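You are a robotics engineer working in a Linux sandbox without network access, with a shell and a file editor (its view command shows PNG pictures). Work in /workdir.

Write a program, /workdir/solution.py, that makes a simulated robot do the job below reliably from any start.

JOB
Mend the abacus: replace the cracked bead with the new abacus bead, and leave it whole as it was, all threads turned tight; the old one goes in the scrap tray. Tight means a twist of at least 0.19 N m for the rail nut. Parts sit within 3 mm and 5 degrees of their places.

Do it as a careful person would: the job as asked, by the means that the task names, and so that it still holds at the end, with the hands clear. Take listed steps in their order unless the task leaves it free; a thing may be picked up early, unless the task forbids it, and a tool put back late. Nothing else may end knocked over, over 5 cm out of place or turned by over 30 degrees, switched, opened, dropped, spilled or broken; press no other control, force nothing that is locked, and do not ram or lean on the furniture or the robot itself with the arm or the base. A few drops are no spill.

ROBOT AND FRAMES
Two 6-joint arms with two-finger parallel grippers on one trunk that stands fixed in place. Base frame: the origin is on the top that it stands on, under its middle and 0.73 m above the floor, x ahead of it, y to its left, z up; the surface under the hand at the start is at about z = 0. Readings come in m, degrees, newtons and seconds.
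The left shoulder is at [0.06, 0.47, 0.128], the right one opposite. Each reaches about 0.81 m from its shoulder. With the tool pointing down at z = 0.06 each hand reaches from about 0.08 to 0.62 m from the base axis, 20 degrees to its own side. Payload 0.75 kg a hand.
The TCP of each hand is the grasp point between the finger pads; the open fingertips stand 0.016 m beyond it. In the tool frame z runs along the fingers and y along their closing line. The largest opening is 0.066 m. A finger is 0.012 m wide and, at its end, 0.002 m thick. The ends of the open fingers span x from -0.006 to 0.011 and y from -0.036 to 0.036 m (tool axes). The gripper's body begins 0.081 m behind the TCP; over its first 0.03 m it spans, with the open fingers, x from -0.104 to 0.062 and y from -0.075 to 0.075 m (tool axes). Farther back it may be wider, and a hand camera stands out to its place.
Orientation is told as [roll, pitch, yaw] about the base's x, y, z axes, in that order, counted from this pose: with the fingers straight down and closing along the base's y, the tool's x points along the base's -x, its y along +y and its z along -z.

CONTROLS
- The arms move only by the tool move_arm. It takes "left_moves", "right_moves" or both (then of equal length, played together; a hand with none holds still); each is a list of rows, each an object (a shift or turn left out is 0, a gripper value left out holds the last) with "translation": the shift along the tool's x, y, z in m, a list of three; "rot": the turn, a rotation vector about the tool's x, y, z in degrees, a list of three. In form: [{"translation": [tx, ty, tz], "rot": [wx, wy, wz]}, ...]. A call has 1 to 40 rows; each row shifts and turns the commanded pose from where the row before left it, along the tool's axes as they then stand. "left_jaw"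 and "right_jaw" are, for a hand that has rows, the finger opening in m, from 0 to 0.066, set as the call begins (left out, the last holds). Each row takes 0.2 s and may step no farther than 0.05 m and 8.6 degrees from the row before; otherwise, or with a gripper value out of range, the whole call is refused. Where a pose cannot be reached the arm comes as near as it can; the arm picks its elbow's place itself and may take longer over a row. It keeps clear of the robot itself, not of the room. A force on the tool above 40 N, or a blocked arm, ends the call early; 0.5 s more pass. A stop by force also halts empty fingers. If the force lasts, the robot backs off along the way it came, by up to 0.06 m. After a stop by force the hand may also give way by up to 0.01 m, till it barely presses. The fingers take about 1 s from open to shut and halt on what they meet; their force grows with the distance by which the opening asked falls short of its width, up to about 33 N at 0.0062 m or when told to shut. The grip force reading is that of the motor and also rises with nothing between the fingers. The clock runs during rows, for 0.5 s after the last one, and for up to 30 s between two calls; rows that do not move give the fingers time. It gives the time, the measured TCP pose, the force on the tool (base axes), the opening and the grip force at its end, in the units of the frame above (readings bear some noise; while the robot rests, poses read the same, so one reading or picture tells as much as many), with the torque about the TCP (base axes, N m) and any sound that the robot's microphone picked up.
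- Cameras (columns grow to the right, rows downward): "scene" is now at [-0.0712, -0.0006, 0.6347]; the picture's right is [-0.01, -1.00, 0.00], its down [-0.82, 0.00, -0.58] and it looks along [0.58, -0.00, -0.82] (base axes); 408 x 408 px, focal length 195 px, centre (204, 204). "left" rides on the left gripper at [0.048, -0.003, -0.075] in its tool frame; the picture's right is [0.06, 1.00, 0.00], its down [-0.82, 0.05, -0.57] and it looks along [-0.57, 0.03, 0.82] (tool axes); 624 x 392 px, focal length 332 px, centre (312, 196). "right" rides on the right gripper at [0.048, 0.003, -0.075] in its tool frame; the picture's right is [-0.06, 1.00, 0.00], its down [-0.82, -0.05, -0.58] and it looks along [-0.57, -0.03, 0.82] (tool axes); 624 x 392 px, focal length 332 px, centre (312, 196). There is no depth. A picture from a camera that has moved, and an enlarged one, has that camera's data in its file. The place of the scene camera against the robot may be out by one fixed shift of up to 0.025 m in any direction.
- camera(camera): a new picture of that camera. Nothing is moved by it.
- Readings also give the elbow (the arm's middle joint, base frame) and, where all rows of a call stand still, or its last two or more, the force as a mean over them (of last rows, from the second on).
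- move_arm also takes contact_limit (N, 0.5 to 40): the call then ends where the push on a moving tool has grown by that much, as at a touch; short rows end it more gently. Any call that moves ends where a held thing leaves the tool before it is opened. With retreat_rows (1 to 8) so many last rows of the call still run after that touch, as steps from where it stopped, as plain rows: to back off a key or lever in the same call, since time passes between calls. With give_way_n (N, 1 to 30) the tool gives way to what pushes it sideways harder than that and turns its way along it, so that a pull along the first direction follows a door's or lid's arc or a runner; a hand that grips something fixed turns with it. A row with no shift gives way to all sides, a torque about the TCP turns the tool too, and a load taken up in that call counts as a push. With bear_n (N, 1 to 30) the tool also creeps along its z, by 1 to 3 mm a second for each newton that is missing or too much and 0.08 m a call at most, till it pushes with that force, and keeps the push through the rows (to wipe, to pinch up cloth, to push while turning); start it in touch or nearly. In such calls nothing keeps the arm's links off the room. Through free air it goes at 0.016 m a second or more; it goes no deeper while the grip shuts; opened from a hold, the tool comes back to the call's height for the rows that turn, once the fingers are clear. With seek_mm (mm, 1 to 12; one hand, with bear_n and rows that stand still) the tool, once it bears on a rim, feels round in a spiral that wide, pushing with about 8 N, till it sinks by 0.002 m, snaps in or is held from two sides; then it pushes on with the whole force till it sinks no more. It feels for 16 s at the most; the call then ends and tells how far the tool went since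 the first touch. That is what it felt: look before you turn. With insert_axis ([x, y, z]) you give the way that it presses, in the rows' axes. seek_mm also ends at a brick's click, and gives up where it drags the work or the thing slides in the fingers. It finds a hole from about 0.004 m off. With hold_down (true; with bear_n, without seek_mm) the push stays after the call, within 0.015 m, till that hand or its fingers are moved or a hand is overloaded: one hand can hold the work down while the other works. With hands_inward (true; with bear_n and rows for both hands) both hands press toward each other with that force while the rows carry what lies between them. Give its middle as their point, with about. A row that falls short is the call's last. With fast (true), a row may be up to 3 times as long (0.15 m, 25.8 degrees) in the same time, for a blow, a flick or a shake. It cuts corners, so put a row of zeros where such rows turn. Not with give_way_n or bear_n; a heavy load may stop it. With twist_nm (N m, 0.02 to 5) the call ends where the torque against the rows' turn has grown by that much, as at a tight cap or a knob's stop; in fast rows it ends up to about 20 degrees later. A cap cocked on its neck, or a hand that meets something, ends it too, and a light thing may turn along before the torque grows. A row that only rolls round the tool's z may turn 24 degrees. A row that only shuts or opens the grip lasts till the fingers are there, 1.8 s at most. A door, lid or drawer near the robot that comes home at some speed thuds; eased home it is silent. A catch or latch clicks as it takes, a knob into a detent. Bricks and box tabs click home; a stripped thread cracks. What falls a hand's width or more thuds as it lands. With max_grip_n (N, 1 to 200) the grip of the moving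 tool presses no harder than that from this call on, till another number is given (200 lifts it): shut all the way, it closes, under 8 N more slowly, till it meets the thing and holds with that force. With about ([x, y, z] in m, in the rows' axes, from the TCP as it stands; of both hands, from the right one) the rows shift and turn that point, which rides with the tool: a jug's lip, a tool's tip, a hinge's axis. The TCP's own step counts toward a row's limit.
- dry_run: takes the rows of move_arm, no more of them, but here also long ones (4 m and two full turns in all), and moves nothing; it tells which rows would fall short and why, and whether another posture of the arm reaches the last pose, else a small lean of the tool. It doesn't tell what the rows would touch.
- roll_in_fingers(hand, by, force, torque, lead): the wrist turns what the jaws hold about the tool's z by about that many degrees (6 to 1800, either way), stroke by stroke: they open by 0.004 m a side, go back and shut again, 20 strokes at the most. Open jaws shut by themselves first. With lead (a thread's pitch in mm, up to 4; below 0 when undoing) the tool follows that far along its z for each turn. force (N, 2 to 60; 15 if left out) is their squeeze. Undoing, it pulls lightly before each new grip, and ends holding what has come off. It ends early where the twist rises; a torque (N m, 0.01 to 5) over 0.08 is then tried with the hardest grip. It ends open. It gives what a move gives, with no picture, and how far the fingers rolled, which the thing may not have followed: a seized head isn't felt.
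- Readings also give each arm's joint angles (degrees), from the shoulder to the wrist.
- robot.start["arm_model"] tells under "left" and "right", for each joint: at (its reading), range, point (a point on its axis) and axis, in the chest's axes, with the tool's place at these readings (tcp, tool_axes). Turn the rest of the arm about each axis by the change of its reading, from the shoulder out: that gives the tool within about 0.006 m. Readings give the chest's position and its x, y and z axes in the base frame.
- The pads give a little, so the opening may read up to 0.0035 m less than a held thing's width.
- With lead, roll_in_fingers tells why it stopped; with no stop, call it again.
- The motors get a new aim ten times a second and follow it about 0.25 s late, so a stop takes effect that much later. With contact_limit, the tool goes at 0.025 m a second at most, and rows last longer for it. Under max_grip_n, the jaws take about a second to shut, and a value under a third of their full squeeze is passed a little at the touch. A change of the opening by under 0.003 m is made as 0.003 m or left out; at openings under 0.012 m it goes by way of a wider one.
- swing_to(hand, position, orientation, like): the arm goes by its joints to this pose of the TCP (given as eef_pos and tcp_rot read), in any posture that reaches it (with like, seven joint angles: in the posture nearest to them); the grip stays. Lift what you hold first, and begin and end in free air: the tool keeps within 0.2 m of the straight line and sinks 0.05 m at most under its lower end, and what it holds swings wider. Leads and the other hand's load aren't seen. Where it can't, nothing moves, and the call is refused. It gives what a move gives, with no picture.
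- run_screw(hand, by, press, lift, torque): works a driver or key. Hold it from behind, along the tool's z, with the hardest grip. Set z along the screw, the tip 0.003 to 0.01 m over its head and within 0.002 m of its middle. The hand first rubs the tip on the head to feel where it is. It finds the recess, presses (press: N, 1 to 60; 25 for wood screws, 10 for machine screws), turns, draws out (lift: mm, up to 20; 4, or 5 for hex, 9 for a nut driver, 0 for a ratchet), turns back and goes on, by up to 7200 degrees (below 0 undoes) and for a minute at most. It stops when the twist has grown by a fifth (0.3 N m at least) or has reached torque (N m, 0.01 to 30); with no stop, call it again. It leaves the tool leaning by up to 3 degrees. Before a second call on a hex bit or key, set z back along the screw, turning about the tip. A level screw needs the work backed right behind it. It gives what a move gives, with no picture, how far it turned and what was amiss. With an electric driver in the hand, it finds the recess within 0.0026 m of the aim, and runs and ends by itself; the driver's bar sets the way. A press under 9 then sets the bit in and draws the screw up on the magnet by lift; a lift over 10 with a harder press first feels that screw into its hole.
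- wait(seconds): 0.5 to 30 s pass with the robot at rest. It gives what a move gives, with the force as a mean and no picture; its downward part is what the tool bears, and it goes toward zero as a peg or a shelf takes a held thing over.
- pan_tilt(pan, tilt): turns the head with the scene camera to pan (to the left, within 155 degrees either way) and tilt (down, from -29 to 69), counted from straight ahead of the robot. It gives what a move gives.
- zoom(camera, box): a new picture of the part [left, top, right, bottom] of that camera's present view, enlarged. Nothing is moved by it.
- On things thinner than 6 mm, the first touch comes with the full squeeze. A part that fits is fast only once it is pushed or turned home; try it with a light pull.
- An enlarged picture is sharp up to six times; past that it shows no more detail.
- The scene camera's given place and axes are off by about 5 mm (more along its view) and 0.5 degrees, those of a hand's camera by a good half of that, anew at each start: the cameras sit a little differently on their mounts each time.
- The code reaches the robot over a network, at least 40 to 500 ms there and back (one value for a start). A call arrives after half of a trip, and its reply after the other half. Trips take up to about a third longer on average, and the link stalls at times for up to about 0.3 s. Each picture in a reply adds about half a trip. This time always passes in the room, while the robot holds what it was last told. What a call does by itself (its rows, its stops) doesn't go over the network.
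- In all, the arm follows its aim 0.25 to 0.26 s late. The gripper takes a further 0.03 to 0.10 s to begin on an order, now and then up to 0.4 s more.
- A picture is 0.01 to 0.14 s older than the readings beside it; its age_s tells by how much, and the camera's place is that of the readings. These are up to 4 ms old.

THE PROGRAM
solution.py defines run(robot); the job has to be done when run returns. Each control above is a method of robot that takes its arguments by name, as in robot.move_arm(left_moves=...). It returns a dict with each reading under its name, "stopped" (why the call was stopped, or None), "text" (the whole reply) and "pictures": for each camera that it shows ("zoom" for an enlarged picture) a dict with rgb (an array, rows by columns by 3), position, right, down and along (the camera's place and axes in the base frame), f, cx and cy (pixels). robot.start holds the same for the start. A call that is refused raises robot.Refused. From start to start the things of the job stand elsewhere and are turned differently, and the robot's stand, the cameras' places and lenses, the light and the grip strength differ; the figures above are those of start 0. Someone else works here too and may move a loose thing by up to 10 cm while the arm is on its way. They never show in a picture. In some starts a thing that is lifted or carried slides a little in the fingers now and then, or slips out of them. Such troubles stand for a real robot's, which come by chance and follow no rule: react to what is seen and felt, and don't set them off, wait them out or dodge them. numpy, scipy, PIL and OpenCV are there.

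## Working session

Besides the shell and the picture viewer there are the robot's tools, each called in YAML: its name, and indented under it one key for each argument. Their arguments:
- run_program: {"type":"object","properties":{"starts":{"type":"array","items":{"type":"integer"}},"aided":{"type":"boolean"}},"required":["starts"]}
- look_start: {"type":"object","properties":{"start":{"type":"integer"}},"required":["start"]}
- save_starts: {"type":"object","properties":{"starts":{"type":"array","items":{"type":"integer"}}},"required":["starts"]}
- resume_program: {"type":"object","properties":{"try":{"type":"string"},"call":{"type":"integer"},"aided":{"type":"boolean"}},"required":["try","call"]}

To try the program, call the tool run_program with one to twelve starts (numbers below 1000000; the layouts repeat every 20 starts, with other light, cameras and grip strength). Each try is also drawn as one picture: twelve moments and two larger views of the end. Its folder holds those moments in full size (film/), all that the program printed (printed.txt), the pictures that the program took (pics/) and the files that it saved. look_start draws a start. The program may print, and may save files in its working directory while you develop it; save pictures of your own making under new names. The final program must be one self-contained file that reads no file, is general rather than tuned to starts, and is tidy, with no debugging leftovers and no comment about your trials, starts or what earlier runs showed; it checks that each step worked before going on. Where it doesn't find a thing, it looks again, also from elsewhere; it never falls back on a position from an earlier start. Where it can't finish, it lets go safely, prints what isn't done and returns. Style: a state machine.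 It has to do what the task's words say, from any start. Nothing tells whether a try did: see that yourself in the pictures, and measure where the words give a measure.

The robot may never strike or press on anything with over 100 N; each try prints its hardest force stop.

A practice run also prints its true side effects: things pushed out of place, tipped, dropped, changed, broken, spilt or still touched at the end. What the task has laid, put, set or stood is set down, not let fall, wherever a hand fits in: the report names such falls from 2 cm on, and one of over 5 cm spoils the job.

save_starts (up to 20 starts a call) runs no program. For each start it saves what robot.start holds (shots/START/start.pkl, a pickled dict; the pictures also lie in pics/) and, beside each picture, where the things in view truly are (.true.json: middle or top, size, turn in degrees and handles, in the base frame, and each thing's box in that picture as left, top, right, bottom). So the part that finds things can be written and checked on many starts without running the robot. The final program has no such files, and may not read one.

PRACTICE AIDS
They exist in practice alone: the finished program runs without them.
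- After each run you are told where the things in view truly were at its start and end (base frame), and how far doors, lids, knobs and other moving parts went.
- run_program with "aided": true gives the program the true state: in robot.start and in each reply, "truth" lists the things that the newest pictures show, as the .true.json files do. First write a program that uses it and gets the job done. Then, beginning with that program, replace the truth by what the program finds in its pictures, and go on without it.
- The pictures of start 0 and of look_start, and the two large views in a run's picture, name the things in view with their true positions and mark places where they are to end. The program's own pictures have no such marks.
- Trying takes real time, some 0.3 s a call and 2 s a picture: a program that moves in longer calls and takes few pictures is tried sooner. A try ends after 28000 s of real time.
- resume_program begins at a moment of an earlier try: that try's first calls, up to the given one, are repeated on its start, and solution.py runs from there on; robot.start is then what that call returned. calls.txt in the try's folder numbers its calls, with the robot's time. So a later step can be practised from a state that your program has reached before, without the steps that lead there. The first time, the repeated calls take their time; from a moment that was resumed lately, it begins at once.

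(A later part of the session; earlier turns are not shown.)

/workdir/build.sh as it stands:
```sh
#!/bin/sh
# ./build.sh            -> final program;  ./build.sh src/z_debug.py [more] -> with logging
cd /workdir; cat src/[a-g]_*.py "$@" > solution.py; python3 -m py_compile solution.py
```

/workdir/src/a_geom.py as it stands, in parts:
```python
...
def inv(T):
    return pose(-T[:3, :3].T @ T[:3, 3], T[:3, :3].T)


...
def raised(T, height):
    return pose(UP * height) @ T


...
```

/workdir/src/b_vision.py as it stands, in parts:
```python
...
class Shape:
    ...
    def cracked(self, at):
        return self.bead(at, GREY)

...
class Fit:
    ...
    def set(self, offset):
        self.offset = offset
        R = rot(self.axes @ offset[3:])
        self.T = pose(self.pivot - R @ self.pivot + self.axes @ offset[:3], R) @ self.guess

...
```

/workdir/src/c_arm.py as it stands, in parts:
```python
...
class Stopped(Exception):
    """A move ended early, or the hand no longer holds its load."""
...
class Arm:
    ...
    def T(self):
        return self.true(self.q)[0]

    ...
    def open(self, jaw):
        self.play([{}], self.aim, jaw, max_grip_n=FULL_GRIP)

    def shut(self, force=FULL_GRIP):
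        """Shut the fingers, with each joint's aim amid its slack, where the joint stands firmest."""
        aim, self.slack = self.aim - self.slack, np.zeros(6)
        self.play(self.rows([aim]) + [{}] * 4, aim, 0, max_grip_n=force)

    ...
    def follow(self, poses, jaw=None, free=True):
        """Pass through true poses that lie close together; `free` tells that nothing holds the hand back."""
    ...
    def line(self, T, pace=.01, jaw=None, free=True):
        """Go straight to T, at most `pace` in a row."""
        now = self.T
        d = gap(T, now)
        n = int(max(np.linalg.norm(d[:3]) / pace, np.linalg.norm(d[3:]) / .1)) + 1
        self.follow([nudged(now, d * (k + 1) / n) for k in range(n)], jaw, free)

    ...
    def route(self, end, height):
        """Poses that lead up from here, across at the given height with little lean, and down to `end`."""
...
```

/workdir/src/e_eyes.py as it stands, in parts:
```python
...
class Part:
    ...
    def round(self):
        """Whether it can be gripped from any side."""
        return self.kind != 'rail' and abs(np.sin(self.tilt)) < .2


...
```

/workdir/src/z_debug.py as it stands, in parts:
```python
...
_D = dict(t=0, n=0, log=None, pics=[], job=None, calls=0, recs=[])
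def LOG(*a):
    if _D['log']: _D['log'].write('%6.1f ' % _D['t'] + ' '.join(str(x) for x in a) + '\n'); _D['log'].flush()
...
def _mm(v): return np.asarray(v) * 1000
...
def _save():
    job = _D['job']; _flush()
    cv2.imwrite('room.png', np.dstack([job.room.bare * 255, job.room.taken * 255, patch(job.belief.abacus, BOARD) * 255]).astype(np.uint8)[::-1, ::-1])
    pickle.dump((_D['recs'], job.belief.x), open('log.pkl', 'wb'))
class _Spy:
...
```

```bash
cd /workdir && cat > src/x_drop.py <<'EOF'


class Trial(Job):
    """Development only: every part is let fall once on its way off and once on its way back."""
    def __init__(self, robot):
        super().__init__(robot)
        self.dropped = set(); self.rng = np.random.default_rng(int(abs(robot.start['left_eef_pos'][0]) * 1e4) + 7)

    def travel(self, T, jaw=None):
        arm = self.arm; part = arm.load
        key = part and (id(part), self.cracked.where == 'tray')
        if part and key not in self.dropped and not self.trouble:
            self.dropped.add(key); self.stops -= 1
            way = self.plan.route(arm, T)
            k = 0 if self.rng.random() < .2 or len(way) < 5 else self.rng.integers(1, len(way) - 2)
            if k: arm.follow(way[:k])
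            LOG('DROP', part.name, k, len(way), _mm((arm.T @ arm.hold)[:3, 3]).round(), 'abacus axes', _mm((inv(self.belief.abacus) @ arm.T @ arm.hold)[:3, 3]).round())
            arm.load = None
            arm.follow(way[k:k + 2] if k else [arm.T], part.width + .012)
            arm.load = part
            arm.shut()
            raise Stopped('dropped')
        super().travel(T, jaw)

    def fail(self, trouble):
        part = self.part
        LOG('FAIL', trouble, part and (part.where, part.T is not None and _mm(part.T[:3, 3]), part.tilt)); print('FAIL %.0f' % _D['t'], trouble)
        if part and part.where in ('lost', 'lying') and part.kind != 'rail' and self.stops < 30:
            part.where = 'tray' if part is self.cracked else 'gone'
            self.assembly = [p for p in self.assembly if p is not part]
            return self.choose
        return super().fail(trouble)

    def screw_on(self):
        self.part.where = 'abacus'; self.arm.line(raised(self.arm.T, .03))
        return self.choose

    def check(self):
        return self.finish


def run(robot):
    _D['log'] = open('log.txt', 'w'); _D['job'] = job = Trial(_Spy(robot)); _D['cap'] = 1600
    try: job.run()
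    except Exception: LOG(traceback.format_exc()); print(traceback.format_exc()[-500:])
    finally: _save()
    print('t %.0f drops %d stops %d' % (_D['t'], len(job.dropped), job.stops))
EOF
./build.sh src/z_debug.py src/x_drop.py && cat src/b_vision.py src/d_room.py
```

```text
# ---------------------------------------------------------------- shapes
TABLE, DARK, WOOD, BEAD, BRASS, KNURL, STEEL, CANE, GREY, HOLE, PLAIN = range(11)
TINT = np.array([[125, 148, 125], [55, 46, 42], [185, 145, 95], [140, 75, 28], [165, 118, 25], [110, 85, 20],
                 [130, 125, 122], [150, 130, 80], [115, 108, 105], [20, 15, 10], [0, 0, 0]], float)
KIND = np.array([0, 1, 2, 2, 2, 2, 3, 3, 4, 1, 3])      # green, dark, warm, anything, not green

# The abacus in its own axes: x runs along the rail, and the origin is on the table under its middle.
FRAME_X, FRAME_Y, POST_X, BOARD_Z, BEAM_Z = .1039, .01495, .088, .0077, .065
RAIL_Z, RAIL_H, BEAD_H, NUT_H = .149, .014, .017, .015
ROD_GAP, ROD_TOP, STUD_X, STUD_TOP = .034, .1582, .096, .174
RODS, TIERS = range(-2, 3), range(4)


class Shape:
    """Boxes and turned solids with upright axes, and the edges that they show."""

    def __init__(self):
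        self.boxes, self.bands, self.lines, self.rings = [], [], [], []

    def box(self, a, b, material):
        lo, hi = np.minimum(a, b), np.maximum(a, b)
        self.boxes.append([*lo, *hi, material])
        for k in range(3):
            for pick in ((0, 0), (0, 1), (1, 0), (1, 1)):
                p = np.where(np.insert(pick, k, 0), hi, lo)
                self.lines.append([p, np.where(np.arange(3) == k, hi, p)])
        return self

    def lathe(self, at, profile, materials):
        x, y, z = at
        for (r0, z0), (r1, z1), material in zip(profile, profile[1:], np.resize(materials, len(profile))):
            self.bands.append([x, y, r0, r1, z + z0, z + z1, material])
        self.rings += [[x, y, z + h, r] for r, h in profile if r > 0]
        return self

    def spot(self, at, radius, material):
        return self.lathe(at, [(radius, 2e-5), (0, 2e-5)], material)

    def bead(self, at, material=BEAD):
        self.lathe(at, [(0, 0), (.0068, 0), (.014, .0061), (.014, .0109), (.0068, BEAD_H), (0, BEAD_H)], material)
        return self.spot(np.add(at, (0, 0, BEAD_H)), .0035, HOLE)

    def cracked(self, at):
        return self.bead(at, GREY)

    def nut(self, at):
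        profile = [(0, 0), (.009, 0), (.009, .005), (.0121, .005), (.0121, NUT_H), (0, NUT_H)]
        self.lathe(at, profile, [BRASS, KNURL])
        return self.spot(np.add(at, (0, 0, NUT_H)), .0033, HOLE).spot(np.add(at, (0, 0, -4e-5)), .0033, HOLE)

    def rail(self, at):
        top, half = np.add(at, (0, 0, RAIL_H)), np.array([FRAME_X, FRAME_Y, 0])
        self.box(np.subtract(at, half), top + half, DARK)
        for rod in RODS:
            self.spot(top + (rod * ROD_GAP, 0, 0), .003, HOLE)
        for end in (-1, 1):
            self.spot(top + (end * STUD_X, 0, 0), .0034, HOLE)
        return self

    def stand(self):
        self.box((-.1396, -.0448, 0), (.1396, .0448, BOARD_Z), WOOD)
        for end in (-1, 1):
            self.box((end * FRAME_X, -FRAME_Y, BOARD_Z), (end * .1168, FRAME_Y, .057), WOOD)
            for face in (-1, 1):
                self.box((end * .0821, face * FRAME_Y, BOARD_Z), (end * .1168, face * .0272, .057), WOOD)
                self.spot((end * .13, face * .034, BOARD_Z), .0035, PLAIN)
        return self

    def frame(self, parts):
        """The frame with its rods and studs, and the given parts at their places on it."""
        self.box((-POST_X, -FRAME_Y, BOARD_Z), (POST_X, FRAME_Y, .024), DARK)
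        self.box((-POST_X, -.012, .053), (POST_X, .012, BEAM_Z), PLAIN)
        for end in (-1, 1):
            self.box((end * POST_X, -FRAME_Y, BOARD_Z), (end * FRAME_X, FRAME_Y, RAIL_Z), DARK)
            self.lathe((end * STUD_X, 0, 0), [(.003, RAIL_Z), (.003, STUD_TOP - .0015), (.00205, STUD_TOP), (0, STUD_TOP)], STEEL)
        for rod in RODS:
            self.lathe((rod * ROD_GAP, 0, 0), [(.00255, .024), (.00255, ROD_TOP - .0045), (.0013, ROD_TOP), (0, ROD_TOP)], CANE)
            self.bead((rod * ROD_GAP, 0, .024))
        for part in parts:
            getattr(self, part.kind)(part.home)
        return self

    def cast(self, eye, rays):
        """How far along each ray from the eye the shape is met, and the material there."""
        hits, materials = [np.full((len(rays), 1), np.inf)], [[TABLE]]
        with np.errstate(divide='ignore', invalid='ignore'):
            if self.boxes:
                B = np.array(self.boxes)
                a, b = ((B[None, :, k:k + 3] - eye) / rays[:, None] for k in (0, 3))
                enter, leave = np.minimum(a, b).max(2), np.maximum(a, b).min(2)
                hits.append(np.where((enter < leave) & (enter > 0), enter, np.inf))
                materials.append(B[:, 6])
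            if self.bands:
                B = np.array(self.bands)
                flat = B[:, 4] == B[:, 5]
                dx, dy, dz = rays.T[:, :, None]
                x, y, r0, r1, z0, z1, material = B[flat].T
                t = (z0 - eye[2]) / dz
                r = np.hypot(eye[0] - x + t * dx, eye[1] - y + t * dy)
                hits.append(np.where(((r - r0) * (r - r1) <= 0) & (t > 0), t, np.inf))
                materials.append(material)
                x, y, r0, r1, z0, z1, material = B[~flat].T
                slope = (r1 - r0) / (z1 - z0)
                ex, ey, er = eye[0] - x, eye[1] - y, r0 + slope * (eye[2] - z0)
                a = dx * dx + dy * dy - (slope * dz) ** 2
                b = ex * dx + ey * dy - er * slope * dz
                t = (-b - np.sqrt(b * b - a * (ex * ex + ey * ey - er * er))) / a
                z = eye[2] + t * dz
                hits.append(np.where(((z - z0) * (z - z1) <= 0) & (t > 0), t, np.inf))
                materials.append(material)
        hits = np.hstack(hits)
        first = hits.argmin(1)
        return hits[np.arange(len(rays)), first], np.concatenate(materials).astype(int)[first]

    def outline(self, eye, step):
        """Points on edges and contours, about the angle `step` apart as seen from the eye, with their tangents."""
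        lines, points, tangents = list(self.lines), [], []
        for x, y, r0, r1, z0, z1, _ in self.bands:
            away = np.hypot(eye[0] - x, eye[1] - y) + 1e-9
            c = 2 if z0 == z1 else (r0 + (r1 - r0) * (eye[2] - z0) / (z1 - z0)) / away
            if abs(c) < 1:
                for a in np.arctan2(eye[1] - y, eye[0] - x) + np.array([-1, 1]) * np.arccos(c):
                    lines.append([np.array([x + r * np.cos(a), y + r * np.sin(a), z]) for r, z in ((r0, z0), (r1, z1))])
        for a, b in lines:
            n = min(int(np.arccos(min(1, unit(a - eye) @ unit(b - eye))) / step / 1.5), 120)
            points.append(a + (b - a) * ((np.arange(n) + .5) / max(n, 1))[:, None])
            tangents.append(np.tile(unit(b - a), (n, 1)))
        for x, y, z, r in self.rings:
            n = int(np.clip(6.3 * r / np.linalg.norm(eye - (x, y, z)) / step, 8, 120))
            a = np.arange(n) * 2 * np.pi / n
            points.append(np.c_[x + r * np.cos(a), y + r * np.sin(a), np.full(n, z)])
            tangents.append(np.c_[-np.sin(a), np.cos(a), 0 * a])
        return np.vstack(points), np.vstack(tangents)


# ---------------------------------------------------------------- pictures
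FINGER_EDGES = np.array([[[7.50, 0, 18.74], [15.11, 16.42, -19.06]],
                         [[7.13, 0, 14.36], [-1.70, -.18, 13.94]],
                         [[-1.58, -.05, 13.19], [-22.75, 5.88, -44.33]]]) / 1000


def step(x, width):
    return 1 / (1 + np.exp(np.clip(-x / width, -30, 30)))


class Picture:
    """One picture with its lens; points are given in the camera's axes."""

    def __init__(self, shot, table=None):
        self.rgb = shot['rgb'].astype(np.float32)
        self.f, self.centre = shot['f'], np.array([shot['cx'], shot['cy']]) - .5
        U, _, V = np.linalg.svd(np.array([shot['right'], shot['down'], shot['along']]).T)
        self.told = pose(shot['position'], U @ V)
        self.size = np.array(self.rgb.shape[1::-1])
        self.blind = np.zeros(self.rgb.shape[:2], np.uint8)
        self.table = self.table_colour() if table is None else table
        logs = np.log((cv2.GaussianBlur(self.rgb, (0, 0), 1) + 6) / (self.table + 6)).astype(np.float32)
        self.light, self.red, self.blue = logs[..., 1], logs[..., 0] - logs[..., 1], logs[..., 2] - logs[..., 1]
        self.green = step(.11 - self.red, .02) * step(self.light + 1, .1)
        self.scarlet = step(self.red - .65, .05) * step(self.blue + .15, .04) * step(self.light + self.red + .7, .1)
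        warm = step(self.red - self.blue - .52, .06) * step(self.light + self.red + 1, .1) * step(-self.blue - .1, .04)
        other = (1 - self.green) * (1 - warm)
        dark = other * (1 - self.scarlet) * step(-.3 - self.light, .1)
        self.kinds = np.dstack([self.green + .6 * (other - dark), dark, warm, 0 * warm + .5, other * (1 - self.scarlet)])

    def table_colour(self):
        c = self.rgb[::4, ::4].reshape(-1, 3) + 1
        c = c[c[:, 1] > 60]
        red = np.log(c[:, 0] / c[:, 1])
        return np.median(c[red < np.percentile(red, 5) + .06], 0)

    def pixels(self, X):
        return self.f * X[..., :2] / np.maximum(X[..., 2:], 1e-3) + self.centre

    def rays(self, u):
        u = np.asarray(u, float)
        return unit(np.concatenate([(u - self.centre) / self.f, np.ones_like(u[..., :1])], -1))

    def shows(self, u, margin=3):
        inside = ((u > margin) & (u < self.size - 1 - margin)).all(-1)
        k = np.clip(u, 0, self.size - 1).astype(int)
        return inside & (self.blind[k[..., 1], k[..., 0]] == 0)

    def colours(self, u):
        u = np.asarray(u, np.float32)
        return cv2.remap(self.rgb, u[..., 0], u[..., 1], cv2.INTER_LINEAR, borderMode=cv2.BORDER_REPLICATE)

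    def hide_fingers(self, mount, width):
        (a0, a1), (b0, b1), (c0, c1) = FINGER_EDGES
        for side in (-1, 1):
            corners = np.array([a1, b0, b1, c1, c1 + (0, 0, -.015), (0, .09, -.06), (.03, .09, -.045), (.024, .02, -.036)])
            u = self.pixels(apply(inv(mount), (corners + (0, width / 2, 0)) * (1, side, 1)))
            cv2.fillPoly(self.blind, [np.round(u).astype(np.int32)], 1)
        self.blind = cv2.dilate(self.blind, np.ones((3, 3), np.uint8), iterations=int(self.f / 332 * 2 + 3))

    def edges(self, u, normals, contrast, reach):
        """Offsets along the normals to the edges that have the given colour steps (any step where that is zero)."""
        offsets = np.arange(-reach - 3, reach + 3.1, .5)
        grid = u[:, None] + normals[:, None] * offsets[:, None]
        along = normals[:, None, ::-1] * (1, -1)
        profile = sum(self.colours(grid + k * along) for k in (-1, 0, 1)) / 3
        slope = ndimage.gaussian_filter1d(profile, 1.8, axis=1, order=1) * 2
        signed = np.abs(contrast).sum(1) > 0
        strength = np.where(signed[:, None], (slope * unit(contrast)[:, None]).sum(2), np.linalg.norm(slope, axis=2))
        before, middle, after = strength[:, 5:-7], strength[:, 6:-6], strength[:, 7:-5]
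        peaks = np.where((middle >= before) & (middle > after), np.minimum(middle, 25 + .1 * middle), 0)
        at = np.arange(len(u)), (peaks * np.exp(-.7 * (offsets[6:-6] / reach) ** 2)).argmax(1)
        fine = .25 * (before[at] - after[at]) / (before[at] - 2 * middle[at] + after[at] - 1e-6)
        return offsets[6:-6][at[1]] + np.clip(fine, -.25, .25), peaks[at]


# ---------------------------------------------------------------- fitting shapes to pictures
def trace(bodies, eye, rays):
    """The nearest of the (shape, pose) bodies along each ray: distance, material and body."""
    hits = [shape.cast(apply(inv(T), eye), rays @ T[:3, :3]) for shape, T in bodies]
    depth, material = np.array([h[0] for h in hits]), np.array([h[1] for h in hits])
    first = depth.argmin(0)
    at = first, np.arange(len(rays))
    return depth[at], material[at], first


def pixel_rates(pic, X, pivot, axes):
    """How the pixels of points X move as their body is nudged about the pivot along the given axes."""
    J = np.zeros((len(X), 2, 3))
    J[:, 0, 0] = J[:, 1, 1] = 1
    J[:, :, 2] = -X[:, :2] / X[:, 2:]
    J *= pic.f / X[:, 2, None, None]
    return np.concatenate([J @ axes, np.cross((X - pivot)[:, None], J) @ axes], 2)


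class Fit:
    """The pose of a shape in a camera's axes, drawn from its picture and from a guess of known spread.

    The spread is told for shifts along and turns about the shape's own axes, the turns going about `pivot`."""

    def __init__(self, pic, shape, guess, spread, others=(), pivot=(0, 0, 0)):
        self.pic, self.shape, self.others = pic, shape, list(others)
        self.spread, self.pivot, self.axes = np.asarray(spread, float), apply(guess, pivot), guess[:3, :3]
        self.guess, self.T, self.offset = guess, guess, np.zeros(6)
        self.share, self.count, self.information = 0, 0, np.diag(self.spread ** -2)

    def set(self, offset):
        self.offset = offset
        R = rot(self.axes @ offset[3:])
        self.T = pose(self.pivot - R @ self.pivot + self.axes @ offset[:3], R) @ self.guess

    def rates(self, X):
        return pixel_rates(self.pic, X, self.pivot + self.axes @ self.offset[:3], self.axes)

    def seen(self, u):
        return trace([(self.shape, self.T)] + self.others, np.zeros(3), self.pic.rays(u))

    def visible_edges(self, spacing):
        """Visible edge points in the shape's axes, their normals in the picture and the colour steps across them."""
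        pic = self.pic
        points, tangents = self.shape.outline(inv(self.T)[:3, 3], spacing / pic.f)
        X = apply(self.T, points)
        u = pic.pixels(X)
        normals = unit(pic.pixels(apply(self.T, points + 1e-5 * tangents)) - u)[:, ::-1] * (1, -1)
        keep = np.flatnonzero(pic.shows(u) & (X[:, 2] > .02))
        depth, _, _ = self.seen(u[keep])
        keep = keep[depth > np.linalg.norm(X[keep], axis=1) - 2e-4]
        points, u, normals = points[keep], u[keep], normals[keep]
        (_, a, _), (_, b, _) = self.seen(u - 1.5 * normals), self.seen(u + 1.5 * normals)
        keep = (a != PLAIN) & (b != PLAIN) & (a != b)
        signed = (a != GREY) & (b != GREY) & ~np.isin([a, b], (BRASS, KNURL)).all(0)
        return points[keep], normals[keep], ((TINT[b] - TINT[a]) * signed[:, None])[keep]

    def search(self, scales=(10, 5, 2.5)):
        """Coarse stage: lay the shape's green, dark and warm regions over those of the picture."""
        pic, chance = self.pic, np.random.default_rng(0)
        cloud = np.diag(self.spread ** 2)
        for scale in scales:
            points, normals, _ = self.visible_edges(6)
            if len(points) < 12:
                break
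            pick = chance.integers(len(points), size=500)
            u = pic.pixels(apply(self.T, points[pick])) + normals[pick] * scale * chance.choice([-1.5, -.8, .8, 1.5], (500, 1))
            depth, material, body = self.seen(u)
            depth = np.where(np.isfinite(depth), depth, np.linalg.norm(apply(self.T, points[pick]), axis=1))
            keep = (body == 0) & pic.shows(u)
            if keep.sum() < 20:
                break
            u, kind = u[keep], KIND[material[keep]]
            J = self.rates(pic.rays(u) * depth[keep, None]).astype(np.float32)
            maps = cv2.GaussianBlur(np.where(pic.blind[..., None], .5, pic.kinds).astype(np.float32), (0, 0), scale * .4)
            maps[[0, -1]] = maps[:, [0, -1]] = .5
            best = np.zeros(6)
            for _ in range(3):
                tries = chance.multivariate_normal(best, cloud, 1500)
                tries[0] = best
                v = np.clip(u[..., None] + J @ tries.T.astype(np.float32) + .5, 0, pic.size[:, None] - 1).astype(int)
                score = maps[v[:, 1], v[:, 0], kind[:, None]].mean(0) - .003 * (((self.offset + tries) / self.spread) ** 2).sum(1)
                elite = tries[np.argsort(-score)[:50]]
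                best, cloud = elite[:8].mean(0), 1.5 * np.cov(elite.T)
            self.set(self.offset + best)
            cloud = 2 * cloud + np.diag((.03 * self.spread) ** 2)
        return self

    def refine(self, reaches=(5, 3, 2)):
        """Fine stage: pull the shape's edges onto those of the picture."""
        pic = self.pic
        for reach in reaches:
            points, normals, contrast = self.visible_edges(4)
            if len(points) < 12:
                self.share = self.count = 0
                break
            u = pic.pixels(apply(self.T, points))
            offsets, strength = pic.edges(u, normals, contrast, reach)
            found, trust = u + normals * offsets[:, None], np.clip((strength - 2) / 8, 0, 1)
            for _ in range(6):
                X = apply(self.T, points)
                miss = ((found - pic.pixels(X)) * normals).sum(1)
                J = (self.rates(X) * normals[..., None]).sum(1)
                weight = trust / (1 + (miss / (.25 * reach)) ** 2)
                self.information = (J.T * weight) @ J + np.diag(self.spread ** -2)
                self.set(self.offset + np.linalg.solve(self.information, (J.T * weight) @ miss - self.offset / self.spread ** 2))
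            good = (np.abs(miss) < 1.2) & (trust > .1)
            self.share, self.count = good.mean(), good.sum()
        return self

    def likeness(self):
        """How well the picture has the shape's colours just inside its edges."""
        points, normals, _ = self.visible_edges(4)
        u = self.pic.pixels(apply(self.T, np.r_[points, points])) + 5 * np.r_[normals, -normals]
        _, material, body = self.seen(u)
        keep = (body == 0) & (material != TABLE) & (material != HOLE) & self.pic.shows(u)
        x, y = u[keep].round().astype(int).T
        return self.pic.kinds[y, x, KIND[np.where(material == DARK, GREY, material)[keep]]].mean() if keep.any() else 0


def fit_mount(nominal, pictures, opening):
    """The camera's true pose on the hand, from the edges of the fingers in its pictures."""
    spread = np.array([.002] * 3 + [.005] * 3)
    a, b = FINGER_EDGES[:, 0, None], FINGER_EDGES[:, 1, None]
    points = (a + (b - a) * np.linspace(.1, .9, 14)[:, None]).reshape(-1, 3)
    tangents = np.repeat(b - a, 14, 1).reshape(-1, 3)
    offset = np.zeros(6)
    for reach in (22, 12, 6, 3, 3):
        rows = []
        T = inv(nudged(nominal, offset))
        for pic in pictures:
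            for side in (-1, 1):
                place = lambda P: apply(T, (P + (0, opening / 2, 0)) * (1, side, 1))
                X = place(points)
                u = pic.pixels(X)
                normals = unit(pic.pixels(place(points + 1e-3 * tangents)) - u)[:, ::-1] * (1, -1)
                normals *= np.sign(((u - pic.pixels(place(np.array([0, .006, -.005])))) * normals).sum(1))[:, None]
                miss, strength = pic.edges(u, normals, np.ones((len(u), 3)), reach)
                J = -(pixel_rates(pic, X, np.zeros(3), T[:3, :3]) * normals[..., None]).sum(1)
                rows.append(np.c_[J, miss, strength > 12][pic.shows(u)])
        rows = np.vstack(rows)
        J, miss, trust = rows[:, :6], rows[:, 6], rows[:, 7]
        change = np.zeros(6)
        for k in range(12):
            weight = 4 * trust / (1 + ((miss - J @ change) / max(.5, reach * .7 ** k)) ** 2)
            change = np.linalg.solve((J.T * weight) @ J + np.diag(spread ** -2), (J.T * weight) @ miss - offset / spread ** 2)
        offset += change
    return nudged(nominal, offset)


# ---------------------------------------------------------------- the table from above
CELL = .002
XY = np.array([-.06, -.56]) + CELL * np.stack(np.meshgrid(np.arange(380), np.arange(560), indexing='ij'), -1)
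BOARD = np.array([.141, .046])
BULK = [(0, BOARD, .008), (0, (.107, .016), .178), (-.1, (.019, .028), .057), (.1, (.019, .028), .057)]      # middle, half size, height
TRAY, TRAY_FLOOR, TRAY_H = np.array([.052, .042]), .004, .026
TALL = .28      # the height given to any big thing on the table


def cells(X):
    k = np.clip(np.round((X[..., :2] - XY[0, 0]) / CELL).astype(int), 0, np.array(XY.shape[:2]) - 1)
    return k[..., 0], k[..., 1]


def patch(T, half, xy=XY):
    return (np.abs((xy - T[:2, 3]) @ T[:2, :2]) <= half).all(-1)


def distances(mask):
    return cv2.distanceTransform((~mask).astype(np.uint8), cv2.DIST_L2, 5) * CELL


class TopView:
    """What a picture shows of a level plane, cell by cell; the (shape, pose) bodies hide what lies behind them."""

    def __init__(self, pic, eye, bodies, height=0):
        X = apply(inv(eye), np.dstack([XY, np.full(XY.shape[:2], height)]))
        u = pic.pixels(X).astype(np.float32)
        self.height, self.seen = height, pic.shows(u) & (X[..., 2] > .02)
        if bodies:
            depth = trace([(shape, inv(eye) @ T) for shape, T in bodies], np.zeros(3), unit(X[self.seen]))[0]
            self.seen[self.seen] = depth > np.linalg.norm(X[self.seen], axis=1)
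        self.green, self.scarlet, self.light, self.red, self.blue = (
            cv2.remap(m, u[..., 0], u[..., 1], cv2.INTER_LINEAR) for m in (pic.green, pic.scarlet, pic.light, pic.red, pic.blue))

    def match(self, thing, half, rim, yaws, least):
        """(score, pose) wherever a disc or a rectangle of `thing` cells lies amid a rim of others, the best first."""
        signs = ((2 * thing - 1) * self.seen).astype(np.float32)
        n = int((np.linalg.norm(half) + rim[1]) / CELL) + 1
        grid = CELL * np.stack(np.meshgrid(np.arange(-n, n + 1), np.arange(-n, n + 1), indexing='ij'), -1)
        scores = []
        for yaw in yaws:
            out = np.linalg.norm(grid, axis=2) - half if np.isscalar(half) else (np.abs(grid @ rot(UP * yaw)[:2, :2]) - half).max(2)
            inside, around = out <= 0, (out > rim[0]) & (out <= rim[1])
            scores.append(cv2.filter2D(signs, -1, (inside / inside.sum() - around / around.sum()) / 2, borderType=cv2.BORDER_CONSTANT))
        best, found = np.max(scores, 0), []
        while best.max() > least:
            at = np.unravel_index(best.argmax(), best.shape)
            near = np.linalg.norm(XY - XY[at], axis=2) < np.max(half) + .008
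            weights = np.clip(best - best[at] + .05, 0, None) * near
            middle = np.tensordot(weights, XY, 2) / weights.sum()
            found.append((best[at], level(middle, yaws[np.argmax([score[at] for score in scores])])))
            best[near] = 0
        return found

    def parts(self, kind):
        """Level poses wherever something has the colour and the size of such a part, the likeliest first."""
        other = (1 - self.green) * (1 - self.scarlet)
        if kind == 'rail':
            return [T for _, T in self.match(other * (self.blue > -.2), (FRAME_X, FRAME_Y - .002), (.012, .022), np.radians(np.arange(0, 180, 4)), .68)]
        brass = (-self.blue > 1.45 * self.red) & (self.blue < -.33)
        colour = {'nut': brass, 'bead': (self.red > .45) & (self.blue < -.22) & ~brass,
                  'cracked': (np.abs(self.red - .19) < .08) & (np.abs(self.blue + .04) < .15) & (np.abs(self.light + .8) < .75)}[kind]
        around = cv2.blur((self.seen * (1 - other)).astype(np.float32), (29, 29))
        found = [T for _, T in self.match(other * colour, .011, (.009, .016), [0], .45)]
        return [T for T in found if around[cells(T[:3, 3])] > .08 and .1 < np.hypot(*T[:2, 3]) < .6 and abs(T[1, 3]) < .5]

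    def trays(self):
        return [T for _, T in self.match(self.scarlet, TRAY - .002, (.006, .02), np.radians(np.arange(0, 180, 6)), .6)]


def hand_points(opening):
    """Points on the gripper's body, its camera and its fingers, in the tool's axes, each with a radius."""
    points = [(x, y, -.081, 0) for x in np.linspace(-.104, .062, 8) for y in np.linspace(-.075, .075, 7)]
    points += [(x, y, -.063, 0) for x in (.04, .066) for y in (-.02, .02)]
    points += [(0, 0, -.14, .05), (0, 0, -.2, .04)]
    for share in (0, .25, .5, .75):
        y, z = opening / 2 + .003 + .035 * share, .016 - .09 * share
        points += [(x, side * y, z, 0) for x in (-.003 - .03 * share, .009 + .02 * share) for side in (-1, 1)]
    return np.array(points)


class Room:
    """What stands on the table, as layers of known height, and how much room that leaves an arm."""

    def __init__(self, belief):
        self.belief = belief
        self.bare, self.taken = np.zeros((2, *XY.shape[:2]), bool)

    def note(self, view):
        self.bare |= ndimage.binary_opening(view.seen & (view.green > .5), iterations=3)
        self.taken |= view.seen & (view.green <= .5) & (view.scarlet < .5)

    def layers(self, low):
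        """Height and distance map of the big things, the trunk, the abacus, and the given mask of low things."""
        labels, _ = ndimage.label(ndimage.binary_opening(self.taken & ~self.bare, iterations=3))
        big = (np.bincount(labels.ravel())[labels] * CELL ** 2 > .012) & (labels > 0)
        masks = [(TALL, big), (1, np.linalg.norm(XY, axis=2) < .045), (TRAY_H, low)]
        masks += [(height, patch(self.belief.abacus @ pose((x, 0, 0)), half)) for x, half, height in BULK]
        return [(height, distances(mask)) for height, mask in masks if mask.any()]

    @staticmethod
    def clearance(arm, tools, layers, opening):
        """For each tool pose, how near the hand, its load and the forearm come to anything."""
        tools, points = np.array(tools), hand_points(opening)
        if arm.load:
            points = np.r_[points, np.c_[apply(arm.hold, arm.load.spine + UP * .014), np.full(len(arm.load.spine), .015)]]
        X = np.einsum('mij,nj->mni', tools[:, :3, :3], points[:, :3]) + tools[:, None, :3, 3]
        wrist, elbow = arm.chain.wrist_at(tools)[:, None], arm.chain.elbow_at(tools)[:, None]
        X = np.concatenate([X, wrist + (elbow - wrist) * np.array([[.15], [.3], [.45], [.6]])], 1)
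        at, radii = cells(X), np.r_[points[:, 3], [.03] * 4]
        return np.min([(np.hypot(away[at], np.maximum(X[..., 2] - height, 0)) - radii).min(1) for height, away in layers], 0)
```

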